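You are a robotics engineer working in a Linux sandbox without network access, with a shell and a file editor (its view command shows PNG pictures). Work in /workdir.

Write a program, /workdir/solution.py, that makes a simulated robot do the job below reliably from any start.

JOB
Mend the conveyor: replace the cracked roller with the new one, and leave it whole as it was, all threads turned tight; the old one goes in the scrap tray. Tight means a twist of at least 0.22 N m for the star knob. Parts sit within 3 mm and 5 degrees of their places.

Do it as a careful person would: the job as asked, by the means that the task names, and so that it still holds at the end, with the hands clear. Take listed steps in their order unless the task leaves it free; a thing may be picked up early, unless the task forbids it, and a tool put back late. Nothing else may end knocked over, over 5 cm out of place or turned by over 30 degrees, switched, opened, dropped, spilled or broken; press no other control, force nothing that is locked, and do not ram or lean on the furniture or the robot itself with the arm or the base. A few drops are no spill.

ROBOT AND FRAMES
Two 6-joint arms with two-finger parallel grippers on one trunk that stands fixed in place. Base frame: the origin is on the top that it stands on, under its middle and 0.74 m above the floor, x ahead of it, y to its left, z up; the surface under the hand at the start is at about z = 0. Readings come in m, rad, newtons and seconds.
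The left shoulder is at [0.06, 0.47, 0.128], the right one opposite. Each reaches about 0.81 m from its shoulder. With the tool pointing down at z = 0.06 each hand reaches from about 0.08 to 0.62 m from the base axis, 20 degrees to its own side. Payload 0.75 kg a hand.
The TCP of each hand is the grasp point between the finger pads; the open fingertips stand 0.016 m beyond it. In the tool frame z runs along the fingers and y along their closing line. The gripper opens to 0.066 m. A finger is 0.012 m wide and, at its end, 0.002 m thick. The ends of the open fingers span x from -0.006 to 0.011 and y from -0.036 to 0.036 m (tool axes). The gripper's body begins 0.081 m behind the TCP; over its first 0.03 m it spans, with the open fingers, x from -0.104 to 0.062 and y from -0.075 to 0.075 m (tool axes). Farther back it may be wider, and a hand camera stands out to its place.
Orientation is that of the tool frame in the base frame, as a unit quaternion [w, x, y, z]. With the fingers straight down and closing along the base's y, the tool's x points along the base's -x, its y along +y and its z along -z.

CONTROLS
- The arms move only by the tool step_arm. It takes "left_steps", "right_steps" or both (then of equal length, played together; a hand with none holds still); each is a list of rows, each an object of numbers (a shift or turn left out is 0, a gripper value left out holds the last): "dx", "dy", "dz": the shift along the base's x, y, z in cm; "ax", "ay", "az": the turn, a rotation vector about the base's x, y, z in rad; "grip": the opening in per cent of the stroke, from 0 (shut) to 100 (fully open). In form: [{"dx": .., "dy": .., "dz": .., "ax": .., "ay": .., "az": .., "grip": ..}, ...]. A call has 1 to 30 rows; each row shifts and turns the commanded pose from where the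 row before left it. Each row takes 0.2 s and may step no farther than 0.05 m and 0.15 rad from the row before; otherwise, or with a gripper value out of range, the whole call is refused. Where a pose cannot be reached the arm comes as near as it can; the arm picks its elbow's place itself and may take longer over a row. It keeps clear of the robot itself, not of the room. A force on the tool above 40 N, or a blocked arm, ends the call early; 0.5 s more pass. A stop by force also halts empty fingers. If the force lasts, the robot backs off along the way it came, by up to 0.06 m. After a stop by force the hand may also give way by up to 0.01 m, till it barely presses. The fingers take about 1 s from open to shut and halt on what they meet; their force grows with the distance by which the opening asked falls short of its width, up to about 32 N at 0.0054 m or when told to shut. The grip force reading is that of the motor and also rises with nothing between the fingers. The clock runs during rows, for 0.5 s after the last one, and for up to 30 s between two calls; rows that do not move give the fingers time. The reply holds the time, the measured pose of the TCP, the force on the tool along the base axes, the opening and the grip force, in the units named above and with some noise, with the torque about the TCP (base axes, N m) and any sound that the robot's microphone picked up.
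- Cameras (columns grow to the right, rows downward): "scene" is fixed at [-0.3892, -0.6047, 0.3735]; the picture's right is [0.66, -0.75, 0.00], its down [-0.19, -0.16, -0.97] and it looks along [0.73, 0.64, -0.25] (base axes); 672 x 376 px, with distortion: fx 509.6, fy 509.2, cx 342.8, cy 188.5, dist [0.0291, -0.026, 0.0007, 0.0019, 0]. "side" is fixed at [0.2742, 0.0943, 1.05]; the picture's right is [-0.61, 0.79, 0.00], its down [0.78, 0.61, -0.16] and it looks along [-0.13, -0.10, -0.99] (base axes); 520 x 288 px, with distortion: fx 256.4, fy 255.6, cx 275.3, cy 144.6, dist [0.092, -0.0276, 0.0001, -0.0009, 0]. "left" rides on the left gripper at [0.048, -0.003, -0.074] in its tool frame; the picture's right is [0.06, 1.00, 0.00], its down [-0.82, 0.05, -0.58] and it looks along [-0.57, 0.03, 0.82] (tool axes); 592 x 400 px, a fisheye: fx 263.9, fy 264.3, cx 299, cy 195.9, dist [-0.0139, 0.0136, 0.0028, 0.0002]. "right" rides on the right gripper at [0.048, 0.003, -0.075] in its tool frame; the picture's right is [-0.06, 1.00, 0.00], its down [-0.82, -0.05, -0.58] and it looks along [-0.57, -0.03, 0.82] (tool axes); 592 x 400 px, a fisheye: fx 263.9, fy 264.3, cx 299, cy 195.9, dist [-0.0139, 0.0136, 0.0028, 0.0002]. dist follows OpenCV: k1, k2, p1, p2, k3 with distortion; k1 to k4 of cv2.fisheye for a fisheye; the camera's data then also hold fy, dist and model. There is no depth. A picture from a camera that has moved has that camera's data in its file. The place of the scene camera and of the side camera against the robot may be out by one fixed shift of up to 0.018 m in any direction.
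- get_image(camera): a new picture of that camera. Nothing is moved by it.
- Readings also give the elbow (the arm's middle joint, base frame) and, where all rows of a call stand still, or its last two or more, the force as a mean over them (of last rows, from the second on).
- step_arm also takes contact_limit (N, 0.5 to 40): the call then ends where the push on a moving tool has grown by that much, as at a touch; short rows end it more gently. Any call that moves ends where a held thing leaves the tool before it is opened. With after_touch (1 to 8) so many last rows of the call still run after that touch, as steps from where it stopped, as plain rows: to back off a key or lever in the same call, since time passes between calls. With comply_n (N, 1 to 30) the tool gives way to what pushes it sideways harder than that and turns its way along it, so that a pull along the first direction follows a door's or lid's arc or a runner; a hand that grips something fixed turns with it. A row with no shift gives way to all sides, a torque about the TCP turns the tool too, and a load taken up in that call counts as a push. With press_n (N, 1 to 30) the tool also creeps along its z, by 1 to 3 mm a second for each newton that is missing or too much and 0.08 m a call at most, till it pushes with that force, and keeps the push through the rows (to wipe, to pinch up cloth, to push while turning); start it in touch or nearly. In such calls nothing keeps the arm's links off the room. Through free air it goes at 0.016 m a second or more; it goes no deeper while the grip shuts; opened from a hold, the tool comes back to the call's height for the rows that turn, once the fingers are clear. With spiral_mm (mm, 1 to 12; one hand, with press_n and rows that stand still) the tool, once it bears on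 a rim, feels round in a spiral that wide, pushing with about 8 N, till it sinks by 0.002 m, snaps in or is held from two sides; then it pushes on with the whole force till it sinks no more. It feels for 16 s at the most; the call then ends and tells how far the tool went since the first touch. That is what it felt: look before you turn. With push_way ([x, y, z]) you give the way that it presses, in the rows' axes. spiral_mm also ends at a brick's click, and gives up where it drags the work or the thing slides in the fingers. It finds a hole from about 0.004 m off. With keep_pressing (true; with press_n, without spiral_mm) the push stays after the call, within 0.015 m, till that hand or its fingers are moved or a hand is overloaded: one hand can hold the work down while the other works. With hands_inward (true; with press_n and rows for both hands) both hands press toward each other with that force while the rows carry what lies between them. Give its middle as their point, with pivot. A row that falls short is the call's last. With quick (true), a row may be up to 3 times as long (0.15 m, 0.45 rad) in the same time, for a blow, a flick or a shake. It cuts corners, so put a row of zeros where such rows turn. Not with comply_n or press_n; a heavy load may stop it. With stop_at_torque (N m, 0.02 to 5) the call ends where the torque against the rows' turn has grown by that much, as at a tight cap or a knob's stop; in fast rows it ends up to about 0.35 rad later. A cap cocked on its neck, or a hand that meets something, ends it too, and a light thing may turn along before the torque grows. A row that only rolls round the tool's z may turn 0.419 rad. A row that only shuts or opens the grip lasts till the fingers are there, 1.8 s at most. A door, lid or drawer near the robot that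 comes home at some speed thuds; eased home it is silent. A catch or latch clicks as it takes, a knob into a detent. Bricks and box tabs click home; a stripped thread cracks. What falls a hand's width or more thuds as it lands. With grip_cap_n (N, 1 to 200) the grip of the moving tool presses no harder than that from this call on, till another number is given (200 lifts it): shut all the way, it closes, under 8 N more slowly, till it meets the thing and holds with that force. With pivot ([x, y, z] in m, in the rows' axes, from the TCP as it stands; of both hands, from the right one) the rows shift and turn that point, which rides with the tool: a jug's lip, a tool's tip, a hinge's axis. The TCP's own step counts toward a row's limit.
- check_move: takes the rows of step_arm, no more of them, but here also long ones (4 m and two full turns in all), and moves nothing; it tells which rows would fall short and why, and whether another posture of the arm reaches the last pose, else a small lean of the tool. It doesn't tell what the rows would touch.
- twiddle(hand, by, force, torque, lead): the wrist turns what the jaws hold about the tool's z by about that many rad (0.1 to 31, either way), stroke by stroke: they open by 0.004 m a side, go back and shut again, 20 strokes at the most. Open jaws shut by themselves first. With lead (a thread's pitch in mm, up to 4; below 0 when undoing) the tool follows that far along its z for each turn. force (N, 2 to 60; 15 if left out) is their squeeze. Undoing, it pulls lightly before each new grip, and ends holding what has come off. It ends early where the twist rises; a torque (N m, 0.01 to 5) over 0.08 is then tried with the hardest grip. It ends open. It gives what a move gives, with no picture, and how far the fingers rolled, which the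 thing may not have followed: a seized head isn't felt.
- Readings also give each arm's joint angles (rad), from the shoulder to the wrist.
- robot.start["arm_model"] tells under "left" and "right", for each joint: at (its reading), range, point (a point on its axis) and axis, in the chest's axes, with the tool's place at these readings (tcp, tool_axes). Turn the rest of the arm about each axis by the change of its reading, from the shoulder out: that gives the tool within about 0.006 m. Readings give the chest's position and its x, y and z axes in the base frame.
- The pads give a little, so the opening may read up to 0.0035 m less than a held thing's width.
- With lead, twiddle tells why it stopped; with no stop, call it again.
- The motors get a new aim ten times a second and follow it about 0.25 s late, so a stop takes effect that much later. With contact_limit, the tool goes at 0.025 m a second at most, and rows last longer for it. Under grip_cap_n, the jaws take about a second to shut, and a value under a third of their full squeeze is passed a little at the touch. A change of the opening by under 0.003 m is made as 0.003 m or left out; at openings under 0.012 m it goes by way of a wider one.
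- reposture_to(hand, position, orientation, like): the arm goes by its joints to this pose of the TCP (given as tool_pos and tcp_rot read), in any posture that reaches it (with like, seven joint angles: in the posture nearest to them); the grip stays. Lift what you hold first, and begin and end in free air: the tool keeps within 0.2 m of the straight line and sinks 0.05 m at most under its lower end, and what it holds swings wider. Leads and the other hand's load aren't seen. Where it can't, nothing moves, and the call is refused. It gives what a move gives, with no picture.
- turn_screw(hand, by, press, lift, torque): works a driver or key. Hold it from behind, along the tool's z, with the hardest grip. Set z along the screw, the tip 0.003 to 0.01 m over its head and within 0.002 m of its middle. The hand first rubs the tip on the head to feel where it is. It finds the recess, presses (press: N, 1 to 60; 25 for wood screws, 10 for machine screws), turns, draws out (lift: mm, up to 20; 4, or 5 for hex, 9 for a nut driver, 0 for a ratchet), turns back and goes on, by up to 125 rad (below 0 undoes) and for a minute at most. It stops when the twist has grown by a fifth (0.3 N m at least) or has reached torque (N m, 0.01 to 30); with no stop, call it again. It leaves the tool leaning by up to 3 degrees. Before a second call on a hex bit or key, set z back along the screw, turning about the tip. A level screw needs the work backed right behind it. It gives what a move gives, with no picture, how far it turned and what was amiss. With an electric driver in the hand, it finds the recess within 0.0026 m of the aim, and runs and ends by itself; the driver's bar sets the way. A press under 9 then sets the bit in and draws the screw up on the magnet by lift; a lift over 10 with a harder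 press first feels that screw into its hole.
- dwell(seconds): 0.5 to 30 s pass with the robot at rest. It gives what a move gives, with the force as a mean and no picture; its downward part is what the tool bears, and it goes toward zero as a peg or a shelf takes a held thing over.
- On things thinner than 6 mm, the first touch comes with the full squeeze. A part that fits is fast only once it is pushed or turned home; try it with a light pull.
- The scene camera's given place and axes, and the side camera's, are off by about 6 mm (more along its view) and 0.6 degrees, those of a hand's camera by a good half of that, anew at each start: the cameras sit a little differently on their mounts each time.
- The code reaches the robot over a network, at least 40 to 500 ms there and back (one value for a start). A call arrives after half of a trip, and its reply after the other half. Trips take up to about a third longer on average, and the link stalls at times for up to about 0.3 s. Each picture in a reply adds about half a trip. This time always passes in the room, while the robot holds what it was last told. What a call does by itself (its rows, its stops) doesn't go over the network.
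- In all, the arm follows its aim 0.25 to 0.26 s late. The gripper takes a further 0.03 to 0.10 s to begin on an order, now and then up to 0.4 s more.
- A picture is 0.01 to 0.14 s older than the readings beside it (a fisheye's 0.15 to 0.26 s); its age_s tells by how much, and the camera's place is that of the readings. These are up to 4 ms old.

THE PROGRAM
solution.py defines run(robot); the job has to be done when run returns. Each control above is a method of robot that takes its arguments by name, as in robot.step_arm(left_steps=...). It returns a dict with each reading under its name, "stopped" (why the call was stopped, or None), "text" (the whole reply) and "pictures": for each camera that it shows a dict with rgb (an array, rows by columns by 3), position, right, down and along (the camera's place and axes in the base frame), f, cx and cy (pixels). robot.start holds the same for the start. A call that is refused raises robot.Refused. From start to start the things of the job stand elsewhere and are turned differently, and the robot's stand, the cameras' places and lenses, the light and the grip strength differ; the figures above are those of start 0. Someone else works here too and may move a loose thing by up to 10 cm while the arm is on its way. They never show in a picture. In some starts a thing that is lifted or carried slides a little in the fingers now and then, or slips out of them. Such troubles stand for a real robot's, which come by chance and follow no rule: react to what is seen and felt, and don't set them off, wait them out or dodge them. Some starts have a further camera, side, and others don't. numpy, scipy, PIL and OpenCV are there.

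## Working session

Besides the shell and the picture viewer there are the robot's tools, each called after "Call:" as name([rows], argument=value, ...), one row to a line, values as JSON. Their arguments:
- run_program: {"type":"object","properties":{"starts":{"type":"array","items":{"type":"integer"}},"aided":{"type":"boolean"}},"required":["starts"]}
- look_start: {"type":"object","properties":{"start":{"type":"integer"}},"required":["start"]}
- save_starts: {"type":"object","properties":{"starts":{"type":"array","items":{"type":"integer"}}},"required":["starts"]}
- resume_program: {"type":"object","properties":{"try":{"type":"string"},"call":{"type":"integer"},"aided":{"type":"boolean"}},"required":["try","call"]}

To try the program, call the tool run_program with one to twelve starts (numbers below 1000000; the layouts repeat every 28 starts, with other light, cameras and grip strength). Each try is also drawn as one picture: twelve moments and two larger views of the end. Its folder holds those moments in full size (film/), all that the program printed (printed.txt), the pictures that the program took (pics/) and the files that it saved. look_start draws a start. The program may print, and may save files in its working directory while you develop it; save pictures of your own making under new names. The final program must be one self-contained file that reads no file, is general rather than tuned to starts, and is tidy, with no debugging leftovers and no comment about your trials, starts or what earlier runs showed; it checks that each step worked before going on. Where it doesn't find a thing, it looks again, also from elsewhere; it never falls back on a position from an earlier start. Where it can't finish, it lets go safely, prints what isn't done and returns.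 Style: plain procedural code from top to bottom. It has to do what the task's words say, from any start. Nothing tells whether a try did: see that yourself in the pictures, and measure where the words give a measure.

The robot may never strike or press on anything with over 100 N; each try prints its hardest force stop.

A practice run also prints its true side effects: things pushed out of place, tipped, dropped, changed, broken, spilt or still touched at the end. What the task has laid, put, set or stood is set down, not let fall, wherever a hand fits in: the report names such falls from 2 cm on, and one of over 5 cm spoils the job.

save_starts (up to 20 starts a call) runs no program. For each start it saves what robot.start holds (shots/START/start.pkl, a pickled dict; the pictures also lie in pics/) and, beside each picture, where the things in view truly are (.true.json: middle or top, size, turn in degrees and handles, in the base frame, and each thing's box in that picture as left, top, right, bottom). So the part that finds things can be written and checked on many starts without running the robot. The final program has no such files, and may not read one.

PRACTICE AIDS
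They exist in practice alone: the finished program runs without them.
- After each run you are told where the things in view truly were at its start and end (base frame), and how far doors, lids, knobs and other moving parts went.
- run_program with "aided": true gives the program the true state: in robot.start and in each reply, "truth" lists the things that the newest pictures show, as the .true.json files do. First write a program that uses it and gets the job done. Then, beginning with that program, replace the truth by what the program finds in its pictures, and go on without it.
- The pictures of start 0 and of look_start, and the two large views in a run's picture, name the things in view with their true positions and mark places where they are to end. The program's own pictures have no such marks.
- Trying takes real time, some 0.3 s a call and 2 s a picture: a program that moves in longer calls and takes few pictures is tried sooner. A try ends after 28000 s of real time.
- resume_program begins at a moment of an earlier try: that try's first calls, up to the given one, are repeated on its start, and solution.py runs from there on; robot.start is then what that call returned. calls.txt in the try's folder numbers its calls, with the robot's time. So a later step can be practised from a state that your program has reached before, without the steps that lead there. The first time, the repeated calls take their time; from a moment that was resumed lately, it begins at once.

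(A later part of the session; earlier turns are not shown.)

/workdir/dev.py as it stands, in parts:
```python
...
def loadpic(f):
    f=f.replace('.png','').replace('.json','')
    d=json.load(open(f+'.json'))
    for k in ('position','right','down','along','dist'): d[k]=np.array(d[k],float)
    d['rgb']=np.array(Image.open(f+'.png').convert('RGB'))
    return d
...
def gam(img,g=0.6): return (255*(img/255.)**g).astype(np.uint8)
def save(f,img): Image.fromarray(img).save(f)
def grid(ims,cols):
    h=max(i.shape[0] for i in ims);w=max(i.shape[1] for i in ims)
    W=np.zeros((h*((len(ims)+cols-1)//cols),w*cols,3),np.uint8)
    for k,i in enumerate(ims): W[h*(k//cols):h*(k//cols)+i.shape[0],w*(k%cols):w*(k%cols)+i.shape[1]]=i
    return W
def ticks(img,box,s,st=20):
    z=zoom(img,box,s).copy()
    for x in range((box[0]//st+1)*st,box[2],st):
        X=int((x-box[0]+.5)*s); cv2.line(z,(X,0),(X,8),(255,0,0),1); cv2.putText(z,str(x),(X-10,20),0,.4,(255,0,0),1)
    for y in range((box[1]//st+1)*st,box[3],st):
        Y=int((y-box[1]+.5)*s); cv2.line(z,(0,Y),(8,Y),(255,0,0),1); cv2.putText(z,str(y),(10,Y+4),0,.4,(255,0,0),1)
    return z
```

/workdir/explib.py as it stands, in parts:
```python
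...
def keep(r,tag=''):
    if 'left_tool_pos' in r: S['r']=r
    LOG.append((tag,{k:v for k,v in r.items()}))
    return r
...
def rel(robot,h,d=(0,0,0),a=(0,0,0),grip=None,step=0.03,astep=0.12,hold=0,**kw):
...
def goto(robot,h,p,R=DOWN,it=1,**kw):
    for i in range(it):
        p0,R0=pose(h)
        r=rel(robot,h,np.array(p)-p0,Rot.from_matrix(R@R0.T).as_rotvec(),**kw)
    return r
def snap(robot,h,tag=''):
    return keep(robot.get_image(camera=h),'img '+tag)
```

View /workdir/v/a.png

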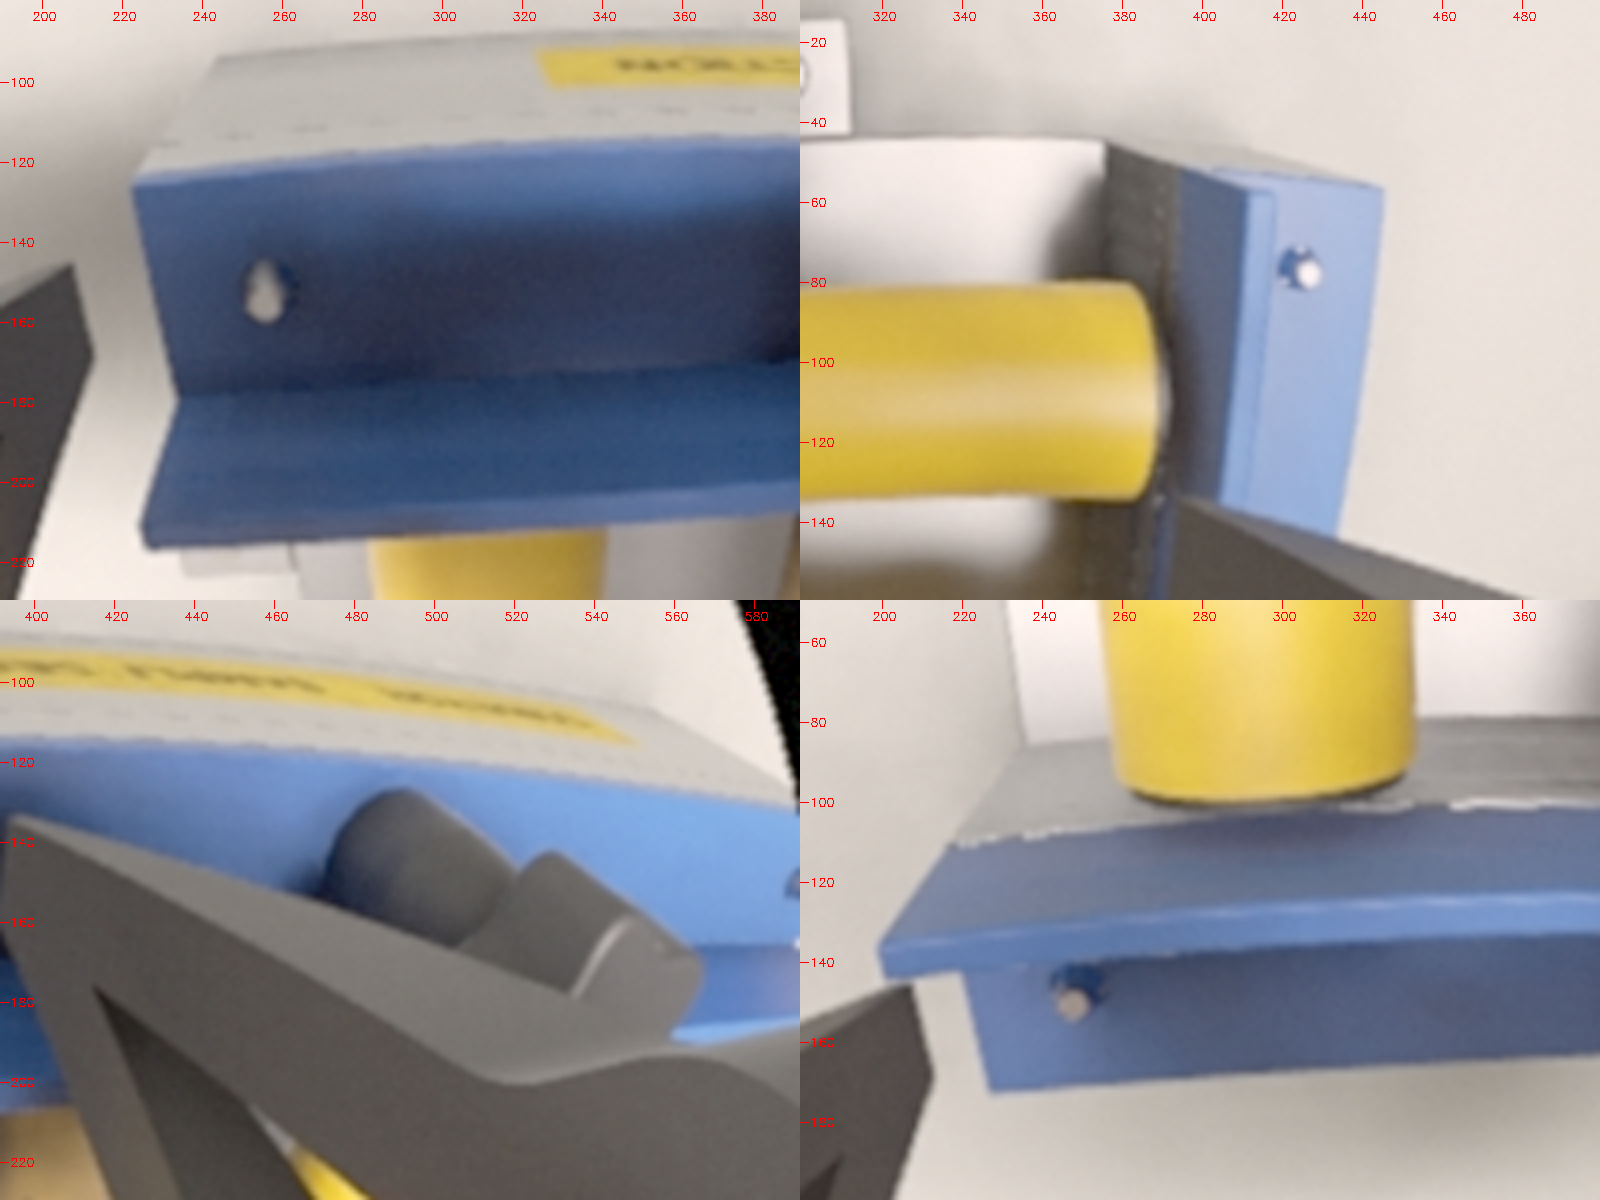

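```bash
cd /workdir; cat > core0.py <<'E'
import numpy as np, cv2
from scipy.spatial.transform import Rotation
from scipy.ndimage import map_coordinates

def turn(v): return Rotation.from_rotvec(v).as_matrix()
def turn_of(R): return Rotation.from_matrix(R).as_rotvec()
def frame(p=(0,0,0),R=np.eye(3)):
    T=np.eye(4);T[:3,:3]=R;T[:3,3]=p;return T
def inv(T): return frame(-T[:3,:3].T@T[:3,3],T[:3,:3].T)
def put(T,P): return np.asarray(P)@T[:3,:3].T+T[:3,3]
def unit(v): return v/np.maximum(np.linalg.norm(v,axis=-1,keepdims=True),1e-12)
def camera_frame(pic):
    U,_,V=np.linalg.svd(np.column_stack([pic['right'],pic['down'],pic['along']]))
    return frame(pic['position'],U@V)
def project(pic,P):
    x,y,z=P[...,0],P[...,1],P[...,2]
    k=pic.get('dist',np.zeros(5))
    if pic.get('model')=='fisheye':
        r=np.maximum(np.hypot(x,y),1e-9);a=np.arctan2(r,z);b=a*a
        s=a*(1+b*(k[0]+b*(k[1]+b*(k[2]+b*k[3]))))/r
        u,v=x*s,y*s
    else:
        z=np.maximum(z,1e-3);x,y=x/z,y/z;b=np.minimum(x*x+y*y,2.)
        s=1+b*(k[0]+b*(k[1]+b*k[4]))
        u=x*s+2*k[2]*x*y+k[3]*(b+2*x*x);v=y*s+k[2]*(b+2*y*y)+2*k[3]*x*y
    return np.stack([u*pic['f']+pic['cx'],v*pic.get('fy',pic['f'])+pic['cy']],-1)
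def rays(pic,uv):
    scale=np.array([pic['f'],pic.get('fy',pic['f'])]);mid=np.array([pic['cx'],pic['cy']])
    want=(np.asarray(uv,float)-mid)/scale;g=want.copy()
    for _ in range(5):
        if pic.get('model')=='fisheye':
            a=np.maximum(np.linalg.norm(g,axis=-1,keepdims=True),1e-9)
            d=np.concatenate([g*np.sin(a)/a,np.cos(a)],-1)
        else: d=unit(np.concatenate([g,np.ones_like(g[...,:1])],-1))
        g=g+want-(project(pic,d)-mid)/scale
    return d
NONE,GREY,BLUE,YELLOW,BROWN,DARK,RED,HAND=range(8)
def box(lo,hi,c):
    lo,hi=np.array(lo,float),np.array(hi,float)
    return ('box',frame((lo+hi)/2),abs(hi-lo)/2,c)
def rod(a,b,r,c):
    a,b=np.array(a,float),np.array(b,float)
    R=Rotation.align_vectors([unit(b-a)],[[0,0,1]])[0].as_matrix()
    return ('rod',frame((a+b)/2,R),np.array([r,r,np.linalg.norm(b-a)/2]),c)
def moved(T,solids): return [(k,T@F,h,c) for k,F,h,c in solids]
def cast(solids,D):
    depth=np.full(len(D),np.inf);colour=np.full(len(D),NONE)
    for k,F,h,c in solids:
        o=-F[:3,:3].T@F[:3,3];d=D@F[:3,:3];d=np.where(abs(d)<1e-9,1e-9,d)
        a,b=(-h-o)/d,(h-o)/d
        near,far=np.minimum(a,b),np.maximum(a,b)
        if k=='box': t0,t1=near.max(1),far.min(1)
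        else:
            A=d[:,0]**2+d[:,1]**2;B=d[:,:2]@o[:2];q=B*B-A*(o[:2]@o[:2]-h[0]**2)
            s=np.sqrt(np.maximum(q,0))
            t0=np.where(q>0,np.maximum((-B-s)/A,near[:,2]),np.inf);t1=np.minimum((-B+s)/A,far[:,2])
        hit=(t0<t1)&(t0>0)&(t0<depth)
        depth[hit]=t0[hit];colour[hit]=c
    return depth,colour
def outline(solids,gap=0.003):
    P,Tn,C,I=[],[],[],[]
    for idx,(k,F,h,c) in enumerate(solids):
        p,t=[],[]
        def line(mid,axis):
            n=max(1,int(2*h[axis]/gap));s=((np.arange(n)+.5)/n*2-1)*h[axis];e=np.eye(3)[axis]
            p.append(mid+s[:,None]*e);t.append(np.tile(e,(n,1)))
        if k=='box':
            for axis in range(3):
                for a in(-1,1):
                    for b in(-1,1): line(np.roll([0,a,b],axis)*h,axis)
        else:
            o=-F[:3,:3].T@F[:3,3];far=np.hypot(o[0],o[1])
            if far>h[0]*1.02:
                for s in(-1,1):
                    a=np.arctan2(o[1],o[0])+s*np.arccos(h[0]/far);line(np.array([np.cos(a),np.sin(a),0])*h,2)
            a=np.linspace(0,2*np.pi,max(8,int(2*np.pi*h[0]/gap)),endpoint=False)
            for s in(-1,1):
                p.append(np.column_stack([np.cos(a),np.sin(a),s+0*a])*h);t.append(np.column_stack([-np.sin(a),np.cos(a),0*a]))
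        p=np.vstack(p);P.append(put(F,p));Tn.append(np.vstack(t)@F[:3,:3].T);C.append(np.full(len(p),c));I.append(np.full(len(p),idx))
    return np.vstack(P),np.vstack(Tn),np.concatenate(C),np.concatenate(I)
def sample(img,uv):
    uv=uv.astype(np.float32)
    if uv.ndim==2: return cv2.remap(img,uv[:,None,0],uv[:,None,1],cv2.INTER_LINEAR,borderMode=cv2.BORDER_REPLICATE)[:,0]
    return cv2.remap(img,uv[...,0],uv[...,1],cv2.INTER_LINEAR,borderMode=cv2.BORDER_REPLICATE)
def visible_edges(pic,solids,others,gap=0.003,m=3.):
    P,T,C,I=outline(solids,gap)
    uv=project(pic,P);t=unit(project(pic,P+1e-4*T)-uv);n=np.column_stack([-t[:,1],t[:,0]])
    H,W=pic['rgb'].shape[:2]
    ok=(uv[:,0]>4)&(uv[:,0]<W-5)&(uv[:,1]>4)&(uv[:,1]<H-5)&(P[:,2]>0.005)
    if pic.get('model')=='fisheye': ok&=np.hypot(uv[:,0]-W/2,uv[:,1]-H/2)<W/2-10
    P,C,uv,n,I=P[ok],C[ok],uv[ok],n[ok],I[ok]
    al=solids+others
    d,_=cast(al,unit(P));ok=d>np.linalg.norm(P,axis=1)-0.0008
    P,C,uv,n,I=P[ok],C[ok],uv[ok],n[ok],I[ok]
    c=[cast(al,rays(pic,uv+s*n))[1] for s in(-m,-.3,.3,m)]
    flip=c[2]==C
    n[flip]*=-1
    ci,ci2,co,co2=[np.where(flip,c[a],c[b]) for a,b in((2,1),(3,0),(1,2),(0,3))]
    ok=(ci==C)&(ci2==C)&(co!=C)&(co2!=C)&(co!=HAND)&(co2!=HAND)
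    return P[ok],uv[ok],n[ok],C[ok],co[ok],I[ok]
E
cat > t1.py <<'E'
from core0 import *
import dev,glob
def guide(tf=.004,tu=.004): return [box([.055,-.125,.05],[.085,.125,.05+tf],BLUE),box([.055,-.125,.05],[.055+tu,.125,.076],BLUE)]
FLIP=frame(R=turn([0,0,np.pi]))
def conv():
    s=guide()+moved(FLIP,guide())
    for y in(-.09,-.03,.03,.09): s.append(rod([-.05,y,.046],[.05,y,.046],.016,BROWN if y==-.03 else YELLOW))
    for x in(-1,1):
        s.append(box([x*.055,-.125,0],[x*.085,.125,.05],GREY))
        s.append(rod([x*.072,0,.054],[x*.072,0,.084],.009,DARK));s.append(rod([x*.072,0,.084],[x*.072,0,.096],.015,DARK))
    return s
if __name__=='__main__':
    ims=[]
    for f in sorted(glob.glob('runs/003_start0/pics/0[0-5][139]_right.png'))+['runs/003_start0/pics/027_right.png']:
        pic=dev.loadpic(f);T=inv(camera_frame(pic))@frame([.23,-.02,0])
        P,uv,n,C,co,I=visible_edges(pic,moved(T,conv()),[])
        im=pic['rgb'].copy()
        for a in uv: cv2.circle(im,(int(round(a[0])),int(round(a[1]))),1,(255,0,0),-1)
        ims.append(im)
    dev.save('v/a.png',dev.grid(ims[:6],3))
E
python3 t1.py
```

```text
(no output)
```

View /workdir/v/a.png

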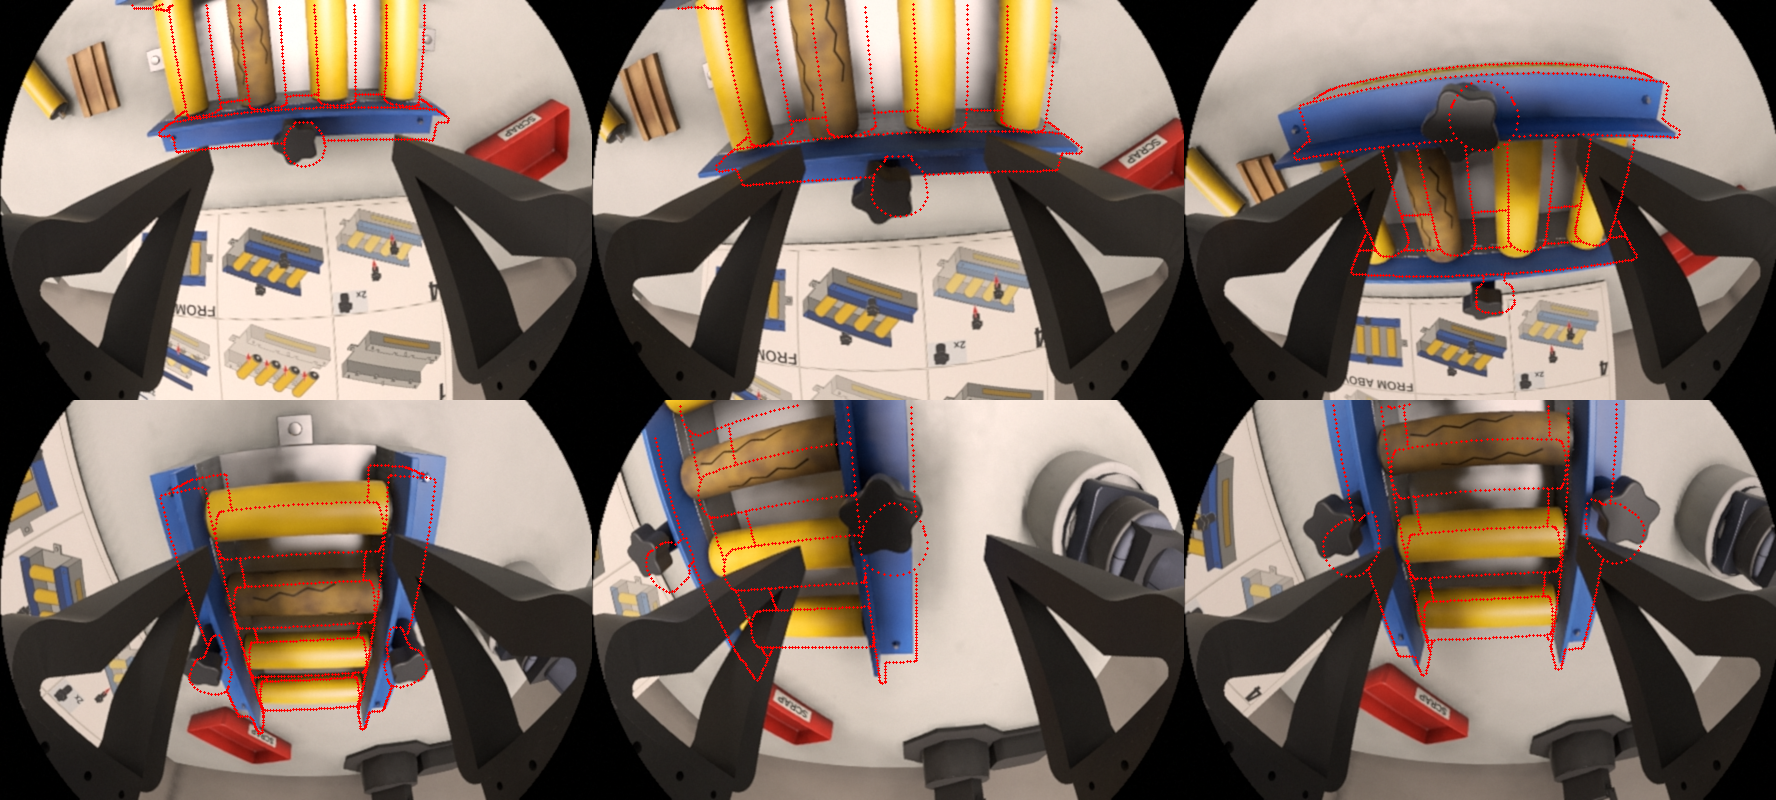

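```bash
cd /workdir; cat > e2.py <<'E'
def run(robot):
    keep(robot.start)
    for h,s in (('left',1),('right',-1)):
        goto(robot,h,[0.05,s*0.22,0.25])
        goto(robot,h,[0.05,s*0.22,0.12])
        for g in (100,70,40,10,0):
            r=rel(robot,h,grip=g,hold=2); 
            snap(robot,h,str(g))
        r=rel(robot,h,grip=100,hold=2); 
    save()
E
cat explib.py e2.py > solution.py
```

```text
(no output)
```

Call:
run_program(starts=[1], aided=true)

```text
start 1: the program ran to its end; ended at 27 s after 26 calls; force stops 0; side effects: none; picture: runs/004_start1/film.png
truly, at the start (base frame, m): yellow roller middle [0.28, -0.03, 0.046], turned -90.0 degrees; yellow roller middle [0.28, -0.09, 0.046], turned -90.0 degrees; new roller middle [0.416, -0.327, 0.016], turned -156.0 degrees; yellow roller middle [0.28, -0.21, 0.046], turned -90.0 degrees; side guide middle [0.35, -0.12, 0.063], turned -90.0 degrees; side guide middle [0.21, -0.12, 0.063], turned 90.0 degrees; star knob middle [0.352, -0.121, 0.075], turned -90.0 degrees; star knob middle [0.208, -0.121, 0.075], turned -90.0 degrees; cracked roller middle [0.28, -0.15, 0.046], turned -90.0 degrees; scrap top [0.237, 0.168, 0.004], turned -59.0 degrees; scrap tray middle [0.237, 0.168, 0.018], turned -59.0 degrees; leaflet middle [0.601, -0.091, 0.133], turned -90.0 degrees
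truly, at the end (base frame, m): yellow roller middle [0.28, -0.03, 0.046], turned -90.0 degrees; yellow roller middle [0.28, -0.09, 0.046], turned -90.0 degrees; new roller middle [0.416, -0.327, 0.016], turned -156.0 degrees; yellow roller middle [0.28, -0.21, 0.046], turned -90.0 degrees; side guide middle [0.35, -0.12, 0.063], turned -90.0 degrees; side guide middle [0.21, -0.12, 0.063], turned 90.0 degrees; star knob middle [0.352, -0.121, 0.075], turned -90.0 degrees; star knob middle [0.208, -0.121, 0.075], turned -90.0 degrees; cracked roller middle [0.28, -0.15, 0.046], turned -90.0 degrees; scrap top [0.237, 0.168, 0.004], turned -59.0 degrees; scrap tray middle [0.237, 0.168, 0.018], turned -59.0 degrees
```

```bash
cd /workdir; ls runs/004_start1/pics | grep png | tr '\n' ' '; python3 -c "
from dev import *
import glob
L=pickle.load(open('runs/004_start1/log.pkl','rb'))
for t,r in L:
    if 'left_finger_gap' in r: g=(r['left_finger_gap'],r['right_finger_gap'])
    else: print(t,g)
fs=sorted(glob.glob('runs/004_start1/pics/*_right.png'))[1:]
ims=[gam(loadpic(f)['rgb'],.5) for f in fs]
save('v/a.png',grid([ticks(ims[i],(0,100,592,400),1.6,40) for i in (0,1,2,4)],2))
"
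```

```text
000_left.png 000_right.png 000_scene.png 000_side.png 005_left.png 007_left.png 009_left.png 011_left.png 014_left.png 020_right.png 022_right.png 025_right.png 027_right.png 029_right.png img 100 (0.0659, 0.0659)
img 70 (0.0461, 0.0659)
img 40 (0.0259, 0.0659)
img 10 (0.0061, 0.0659)
img 0 (0.0, 0.0659)
img 100 (0.0659, 0.0659)
img 70 (0.0659, 0.0461)
img 40 (0.0659, 0.0259)
img 10 (0.0659, 0.0061)
img 0 (0.0659, 0.0)
```

View /workdir/v/a.png

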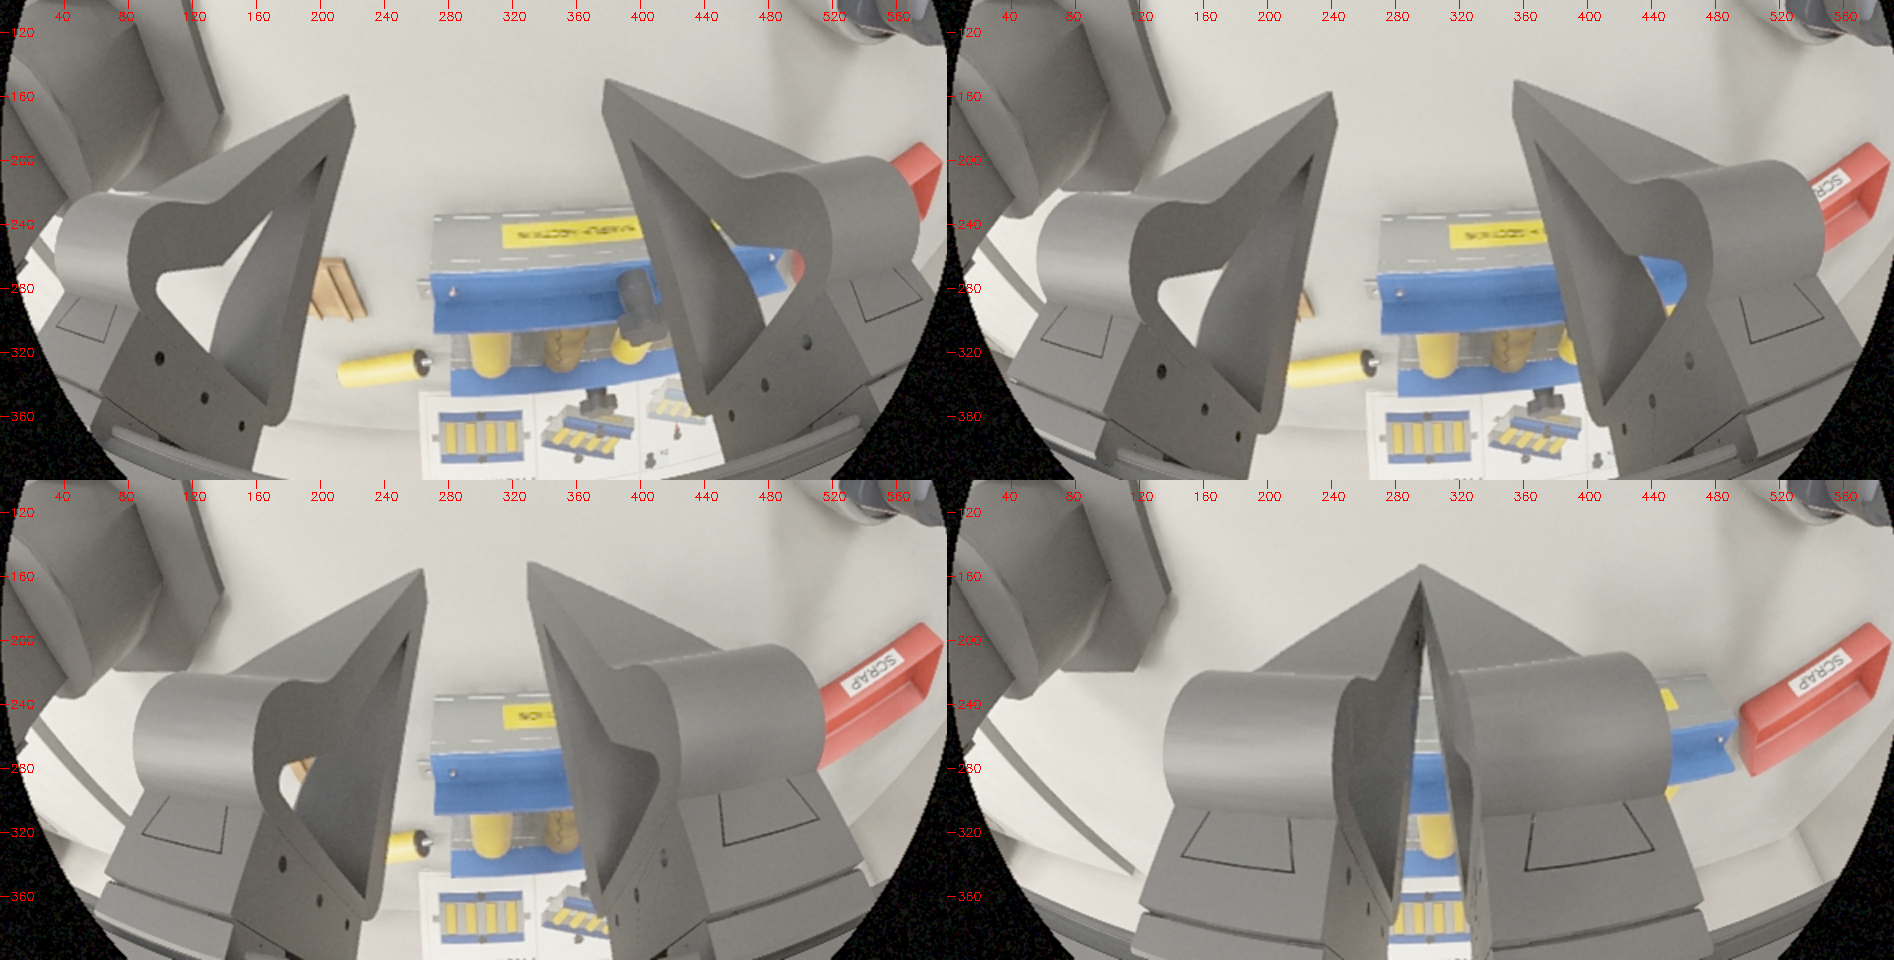

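```bash
cd /workdir; cat > t2.py <<'E'
from core0 import *
import pickle,dev
ims=[]
for s in range(28):
    st=pickle.load(open(f'shots/{s}/start.pkl','rb'))
    o=[]
    for h in('left','right'):
        q=st[h+'_tcp_rot'];T=frame(st[h+'_tool_pos'],Rotation.from_quat([*q[1:],q[0]]).as_matrix())
        p=st['pictures'][h];M=inv(T)@camera_frame(p)
        o.append(f"{(M[:3,3]*1000).round(0)} al{M[:3,2].round(2)} r{M[:3,0].round(2)}")
    print(s,*o,p['f'],p['cx'],p['cy'],p['rgb'].shape[:2],p['model'])
    ims.append(cv2.resize(p['rgb'],(296,200),interpolation=cv2.INTER_AREA))
dev.save('v/a.png',dev.grid(ims,6))
E
python3 t2.py | sed 's/  */ /g'
```

```text
0 [ 48. -3. -75.] al[-0.57 0.03 0.82] r[0.06 1. 0. ] [ 48. 2. -75.] al[-0.57 -0.03 0.82] r[-0.06 1. 0. ] 263.9 299.0 195.9 (400, 592) fisheye
1 [ 48. -3. -75.] al[-0.58 0.04 0.82] r[ 0.06 1. -0. ] [ 49. 2. -74.] al[-0.58 -0.03 0.82] r[-0.06 1. -0. ] 263.9 299.0 195.9 (400, 592) fisheye
2 [ 48. -3. -75.] al[-0.57 0.04 0.82] r[ 0.06 1. -0. ] [ 48. 2. -75.] al[-0.58 -0.03 0.82] r[-0.06 1. -0. ] 263.9 299.0 195.9 (400, 592) fisheye
3 [ 48. -3. -75.] al[-0.57 0.03 0.82] r[0.06 1. 0. ] [ 48. 2. -74.] al[-0.57 -0.03 0.82] r[-0.06 1. 0. ] 263.9 299.0 195.9 (400, 592) fisheye
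4 [ 48. -3. -75.] al[-0.57 0.04 0.82] r[0.06 1. 0. ] [ 47. 2. -75.] al[-0.57 -0.03 0.82] r[-0.06 1. -0. ] 263.9 299.0 195.9 (400, 592) fisheye
5 [ 48. -2. -75.] al[-0.57 0.03 0.82] r[0.06 1. 0. ] [ 48. 4. -75.] al[-0.57 -0.04 0.82] r[-0.06 1. 0. ] 263.9 299.0 195.9 (400, 592) fisheye
6 [ 48. -3. -75.] al[-0.57 0.04 0.82] r[ 0.06 1. -0. ] [ 49. 2. -75.] al[-0.57 -0.03 0.82] r[-0.06 1. -0. ] 263.9 299.0 195.9 (400, 592) fisheye
7 [ 48. -3. -75.] al[-0.57 0.03 0.82] r[0.06 1. 0. ] [ 47. 3. -74.] al[-0.57 -0.03 0.82] r[-0.06 1. -0. ] 263.9 299.0 195.9 (400, 592) fisheye
8 [ 48. -2. -75.] al[-0.58 0.03 0.82] r[0.06 1. 0. ] [ 47. 3. -75.] al[-0.57 -0.03 0.82] r[-0.06 1. -0. ] 263.9 299.0 195.9 (400, 592) fisheye
9 [ 48. -3. -75.] al[-0.57 0.04 0.82] r[ 0.06 1. -0. ] [ 48. 3. -74.] al[-0.57 -0.04 0.82] r[-0.06 1. 0. ] 263.9 299.0 195.9 (400, 592) fisheye
10 [ 48. -3. -75.] al[-0.57 0.03 0.82] r[0.06 1. 0. ] [ 47. 2. -75.] al[-0.57 -0.04 0.82] r[-0.06 1. 0. ] 263.9 299.0 195.9 (400, 592) fisheye
11 [ 48. -3. -75.] al[-0.57 0.03 0.82] r[ 0.06 1. -0. ] [ 49. 3. -74.] al[-0.57 -0.03 0.82] r[-0.06 1. -0. ] 263.9 299.0 195.9 (400, 592) fisheye
12 [ 48. -3. -75.] al[-0.57 0.03 0.82] r[ 0.06 1. -0. ] [ 48. 3. -74.] al[-0.57 -0.03 0.82] r[-0.06 1. -0. ] 263.9 299.0 195.9 (400, 592) fisheye
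13 [ 48. -3. -75.] al[-0.58 0.03 0.82] r[0.06 1. 0. ] [ 48. 2. -75.] al[-0.57 -0.04 0.82] r[-0.06 1. 0. ] 263.9 299.0 195.9 (400, 592) fisheye
14 [ 48. -3. -75.] al[-0.57 0.04 0.82] r[ 0.06 1. -0. ] [ 49. 3. -74.] al[-0.57 -0.03 0.82] r[-0.06 1. 0. ] 263.9 299.0 195.9 (400, 592) fisheye
15 [ 47. -3. -75.] al[-0.57 0.03 0.82] r[0.06 1. 0. ] [ 47. 3. -75.] al[-0.57 -0.04 0.82] r[-0.06 1. 0. ] 263.9 299.0 195.9 (400, 592) fisheye
16 [ 48. -3. -75.] al[-0.57 0.03 0.82] r[ 0.06 1. -0. ] [ 47. 3. -75.] al[-0.57 -0.04 0.82] r[-0.06 1. -0. ] 263.9 299.0 195.9 (400, 592) fisheye
17 [ 48. -3. -75.] al[-0.57 0.04 0.82] r[ 0.06 1. -0. ] [ 48. 4. -74.] al[-0.57 -0.03 0.82] r[-0.06 1. 0. ] 263.9 299.0 195.9 (400, 592) fisheye
18 [ 48. -3. -75.] al[-0.57 0.04 0.82] r[ 0.06 1. -0. ] [ 49. 3. -75.] al[-0.57 -0.03 0.82] r[-0.06 1. 0. ] 263.9 299.0 195.9 (400, 592) fisheye
19 [ 48. -3. -75.] al[-0.57 0.04 0.82] r[ 0.06 1. -0. ] [ 49. 4. -75.] al[-0.57 -0.03 0.82] r[-0.06 1. -0. ] 263.9 299.0 195.9 (400, 592) fisheye
20 [ 48. -3. -75.] al[-0.57 0.04 0.82] r[ 0.06 1. -0. ] [ 47. 4. -74.] al[-0.57 -0.03 0.82] r[-0.06 1. -0. ] 263.9 299.0 195.9 (400, 592) fisheye
21 [ 48. -3. -75.] al[-0.57 0.03 0.82] r[0.06 1. 0. ] [ 48. 2. -75.] al[-0.57 -0.04 0.82] r[-0.06 1. 0. ] 263.9 299.0 195.9 (400, 592) fisheye
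22 [ 48. -3. -75.] al[-0.57 0.04 0.82] r[ 0.06 1. -0. ] [ 48. 2. -75.] al[-0.58 -0.03 0.82] r[-0.06 1. 0. ] 263.9 299.0 195.9 (400, 592) fisheye
23 [ 48. -3. -75.] al[-0.57 0.03 0.82] r[0.06 1. 0. ] [ 47. 3. -75.] al[-0.57 -0.04 0.82] r[-0.06 1. 0. ] 263.9 299.0 195.9 (400, 592) fisheye
24 [ 48. -3. -76.] al[-0.57 0.03 0.82] r[0.06 1. 0. ] [ 48. 4. -75.] al[-0.57 -0.04 0.82] r[-0.06 1. 0. ] 263.9 299.0 195.9 (400, 592) fisheye
25 [ 48. -3. -75.] al[-0.57 0.03 0.82] r[ 0.06 1. -0. ] [ 48. 3. -74.] al[-0.57 -0.03 0.82] r[-0.06 1. -0. ] 263.9 299.0 195.9 (400, 592) fisheye
26 [ 47. -3. -75.] al[-0.57 0.04 0.82] r[ 0.06 1. -0. ] [ 47. 3. -75.] al[-0.57 -0.03 0.82] r[-0.06 1. -0. ] 263.9 299.0 195.9 (400, 592) fisheye
27 [ 48. -3. -75.] al[-0.57 0.04 0.82] r[ 0.06 1. -0. ] [ 49. 3. -75.] al[-0.57 -0.03 0.82] r[-0.06 1. -0. ] 263.9 299.0 195.9 (400, 592) fisheye
```

View /workdir/v/a.png

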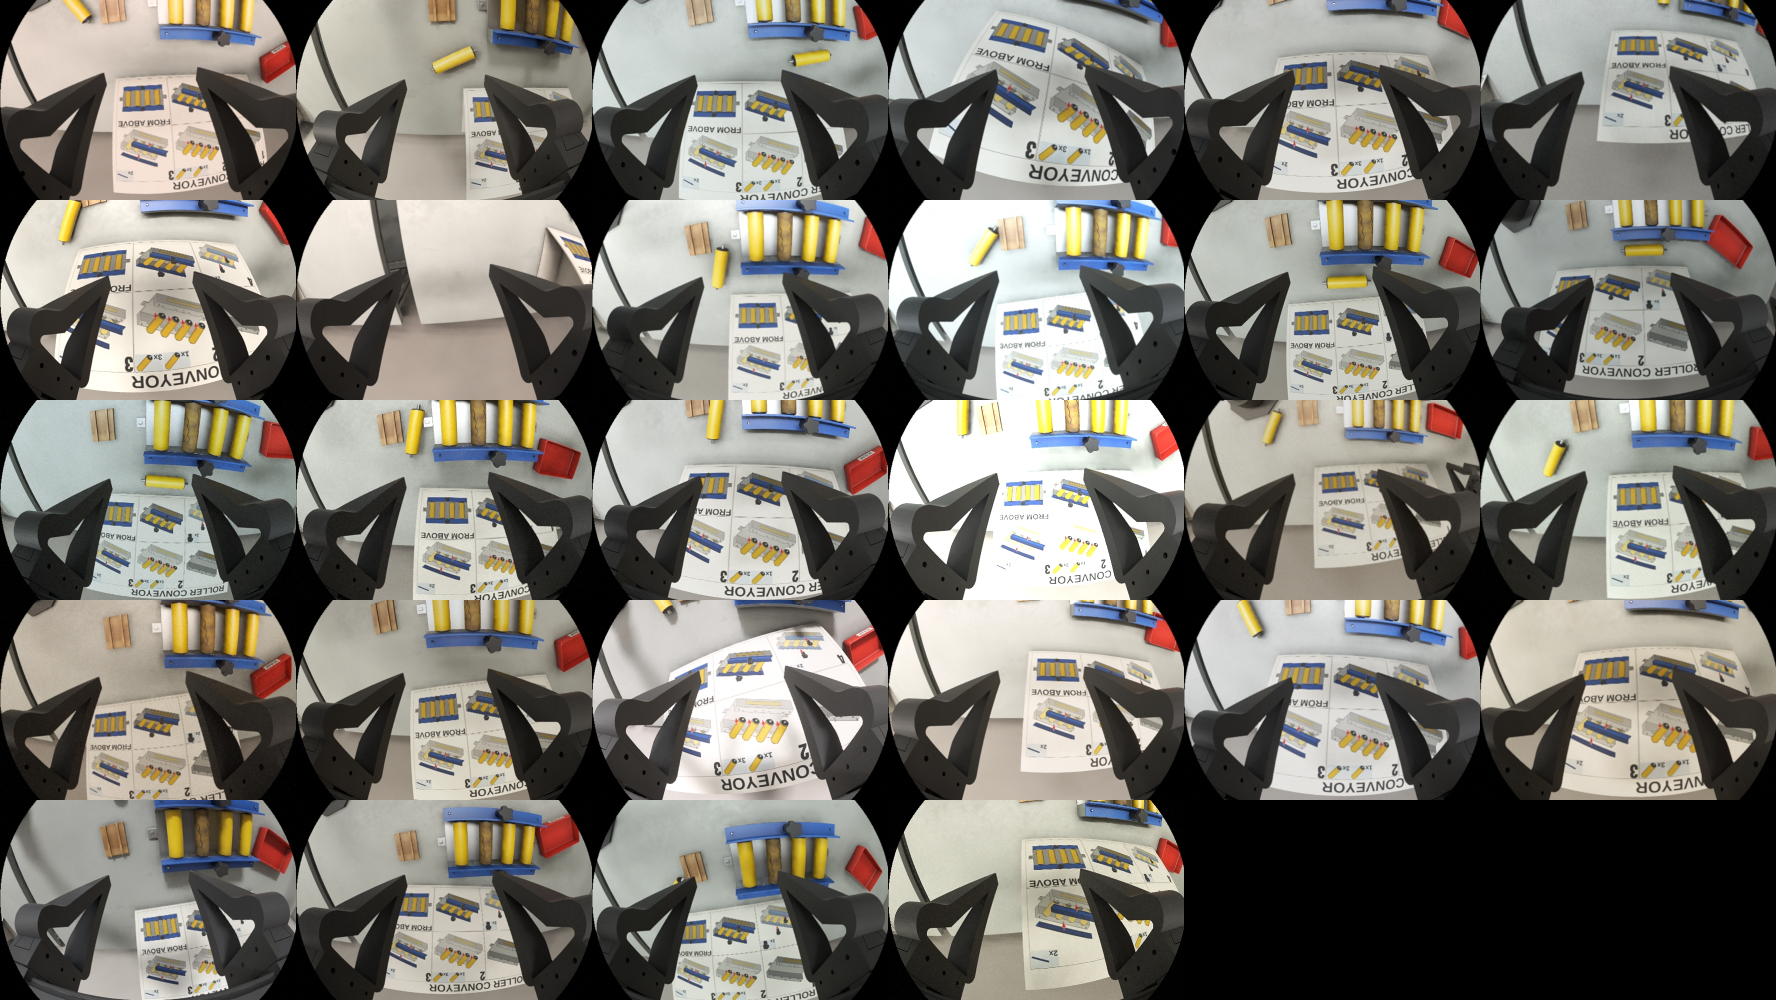

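```bash
cd /workdir; cat > t3.py <<'E'
from core0 import *
import pickle,dev,glob
from scipy.optimize import least_squares
from scipy.sparse import lil_matrix
def nominal():
    out={}
    for h in('left','right'):
        Ms=[]
        for s in range(28):
            st=pickle.load(open(f'shots/{s}/start.pkl','rb'))
            q=st[h+'_tcp_rot'];T=frame(st[h+'_tool_pos'],Rotation.from_quat([*q[1:],q[0]]).as_matrix())
            Ms.append(inv(T)@camera_frame(st['pictures'][h]))
        out[h]=frame(np.mean([M[:3,3] for M in Ms],0),Rotation.from_matrix([M[:3,:3] for M in Ms]).mean().as_matrix())
    return out
M0=nominal()
for h in M0: print(h,M0[h][:3,3].round(5),turn_of(M0[h][:3,:3]).round(4))
views=[] # (mount id, hand, pic, gap)
for s in range(28):
    st=pickle.load(open(f'shots/{s}/start.pkl','rb'))
    for h in('left','right'): views.append(((s,h),h,st['pictures'][h],st[h+'_finger_gap']))
for h in('left','right'):
    for f,g in zip(sorted(glob.glob(f'runs/004_start1/pics/*_{h}.png'))[1:4],(.0659,.0461,.0259)):
        views.append(((1,h),h,dev.loadpic(f),g))
ids=sorted(set(v[0] for v in views))
G=np.array([[.022,.018,-.035],[.006,.002,.016],[-.006,0,.016],[-.015,0,-.045]])
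# start from hand-picked points
pic=views[-3][2]
obs=[(.0659,-1,0,(97,219)),(.0659,-1,1,(217,159)),(.0659,-1,2,(221,178)),(.0659,-1,3,(181,356)),(.0659,1,0,(512,201)),(.0659,1,1,(379,149)),(.0659,1,2,(376,170)),(.0659,1,3,(432,354))]
def pt(G,i,gap,side): return (G[i]+[0,gap/2,0])*[1,side,1]
def res(x):
    G=x[:12].reshape(4,3);M=M0['right'].copy();M[:3,3]+=x[12:]
    r=[project(pic,put(inv(M),pt(G,i,g,s)))-uv for g,s,i,uv in obs]
    return np.r_[np.ravel(r),(G[1]-[.006,.001,.016])*1e3,(G[2]-[-.006,0,.016])*1e3,G[3,1]*1e3,(G[0,1]-.018)*100]
x=least_squares(res,np.r_[G.ravel(),0,0,0]).x;G=x[:12].reshape(4,3);print((x*1000).round(1))
def pts(G,gap):
    P,Tn=[],[]
    for side in(-1,1):
        for i,(a,b,n) in enumerate(((.15,.93,12),(.3,.7,3),(.05,.85,14))):
            A,B=pt(G,i,gap,side),pt(G,i+1,gap,side)
            P.append(A+np.linspace(a,b,n)[:,None]*(B-A));Tn.append(np.tile(unit(B-A)*-side,(n,1)))
    return np.vstack(P),np.vstack(Tn)
def mount(h,m): return frame(M0[h][:3,3]+m[:3],turn(m[3:])@M0[h][:3,:3])
def measure(pic,M,G,gap,L):
    P,Tn=pts(G,gap);Pc=put(inv(M),P);uv=project(pic,Pc);t=unit(project(pic,put(inv(M),P+1e-4*Tn))-uv);n=np.column_stack([-t[:,1],t[:,0]])
    g=pic['rgb'].astype(np.float32).max(2)
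    s=np.arange(-L-4,L+4.01,.5);prof=sample(g,uv[:,None]+s[None,:,None]*n[:,None])
    lp=np.log(prof+15);d=(lp[:,:-8]-lp[:,8:])*np.clip((130-prof[:,8:])/60,0,1);j=d.argmax(1)+4;q=d.max(1)
    off=np.zeros(len(P))
    for k in range(len(P)):
        seg=prof[k,max(j[k]-6,0):j[k]+7];ss=s[max(j[k]-6,0):j[k]+7];dd=np.maximum(seg[:-1]-seg[1:],0)**2
        off[k]=(dd*(ss[:-1]+.25)).sum()/(dd.sum()+1e-9)
    return uv+off[:,None]*n,n,(q>.35)*1.
m={i:np.zeros(6) for i in ids}
def r1(v,G,mm,ob): return ((project(v[2],put(inv(mount(v[1],mm)),pts(G,v[3])[0]))-ob[0])*ob[1]).sum(1)*ob[2]
pri=np.array([.004]*3+[.006]*3)
for L in (30,20,10,5,3):
    for i in ids:
        vs=[v for v in views if v[0]==i];obs=[measure(v[2],mount(v[1],m[i]),G,v[3],L) for v in vs]
        m[i]=least_squares(lambda x:np.concatenate([r1(v,G,x,o) for v,o in zip(vs,obs)]+[x/pri*.5]),m[i],loss='soft_l1',f_scale=.5,x_scale=.001).x
for it in range(3):
    obs=[measure(v[2],mount(v[1],m[v[0]]),G,v[3],3) for v in views]
    def res(x):
        G=x[:12].reshape(4,3);mm=x[12:].reshape(-1,6)
        return np.concatenate([r1(v,G,mm[ids.index(v[0])],o) for v,o in zip(views,obs)]+[(mm/pri*.5).ravel(),[(G[0,2]-G0[0,2])*1e4,(G[3,2]-G0[3,2])*1e4]])
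    G0=G.copy();n=len(obs[0][0]);J=lil_matrix((n*len(views)+6*len(ids)+2,12+6*len(ids)))
    for k,v in enumerate(views):
        J[k*n:k*n+n,:12]=1;a=12+6*ids.index(v[0]);J[k*n:k*n+n,a:a+6]=1
    for k in range(6*len(ids)): J[n*len(views)+k,12+k]=1
    J[-2:,:12]=1
    o=least_squares(res,np.r_[G.ravel(),np.ravel([m[i] for i in ids])],jac_sparsity=J,loss='soft_l1',f_scale=.4,x_scale=.001,max_nfev=60,tr_options=dict(atol=1e-10,btol=1e-10))
    G=o.x[:12].reshape(4,3);mm=o.x[12:].reshape(-1,6);m={i:mm[k] for k,i in enumerate(ids)}
    r=o.fun[:n*len(views)];print((G*1000).round(2).tolist(),'med',np.median(abs(r[r!=0])),np.percentile(abs(r[r!=0]),90))
print('mean',(mm.mean(0)*1000).round(2),'std',(mm.std(0)*1000).round(2),'max',(abs(mm).max(0)*1000).round(1))
pickle.dump((G,m,M0),open('mounts.pkl','wb'))
print([(i,(m[i][:3]*1000).round(1).tolist()) for i in ids[:6]])
ims=[]
for v in [views[k] for k in (1,3,30,31,-1,-4)]:
    im=dev.gam(v[2]['rgb']).copy()
    for a in project(v[2],put(inv(mount(v[1],m[v[0]])),pts(G,v[3])[0])): cv2.circle(im,(int(round(a[0])),int(round(a[1]))),1,(255,0,0),-1)
    ims.append(im[100:])
dev.save('v/a.png',dev.grid(ims,3))
E
time python3 t3.py
```

```text
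left [ 0.04797 -0.00292 -0.07514] [-0.4901 -0.4611  1.4591]
right [ 0.04796  0.00282 -0.07458] [-0.4688 -0.498   1.5748]
[  5.3  38.4 -23.1   5.    0.1  15.7  -5.    0.1  16.3 -17.1   0.7 -56.7
   2.    0.2  -3.5]
[[19.49, 12.03, -23.06], [9.13, 0.25, 16.9], [-0.7, -0.07, 16.16], [-24.01, 5.75, -56.73]] med 0.10743969002345455 0.5282966729033541
[[17.12, 17.68, -23.06], [8.95, 0.44, 16.88], [-0.94, 0.05, 15.95], [-26.88, 7.13, -56.73]] med 0.09992862316999113 0.4765292523741185
[[16.73, 18.7, -23.06], [8.88, 0.47, 17.22], [-0.95, 0.04, 16.11], [-27.12, 7.22, -56.73]] med 0.09905654809008052 0.4132728657338878
mean [-0.08 -0.13  0.67 -0.98 -0.63 -1.14] std [ 3.2   4.28  5.13 13.5   9.49 40.94] max [  6.9  26.1  25.6  82.   61.2 289.8]
[((0, 'left'), [3.2, -0.7, -8.2]), ((0, 'right'), [-4.7, -0.3, 7.2]), ((1, 'left'), [-0.5, 0.8, -3.8]), ((1, 'right'), [6.5, 1.7, -4.8]), ((2, 'left'), [0.3, 1.2, 1.4]), ((2, 'right'), [-0.3, 3.1, 1.9])]
real	0m37.864s
user	0m37.294s
sys	0m0.443s
```

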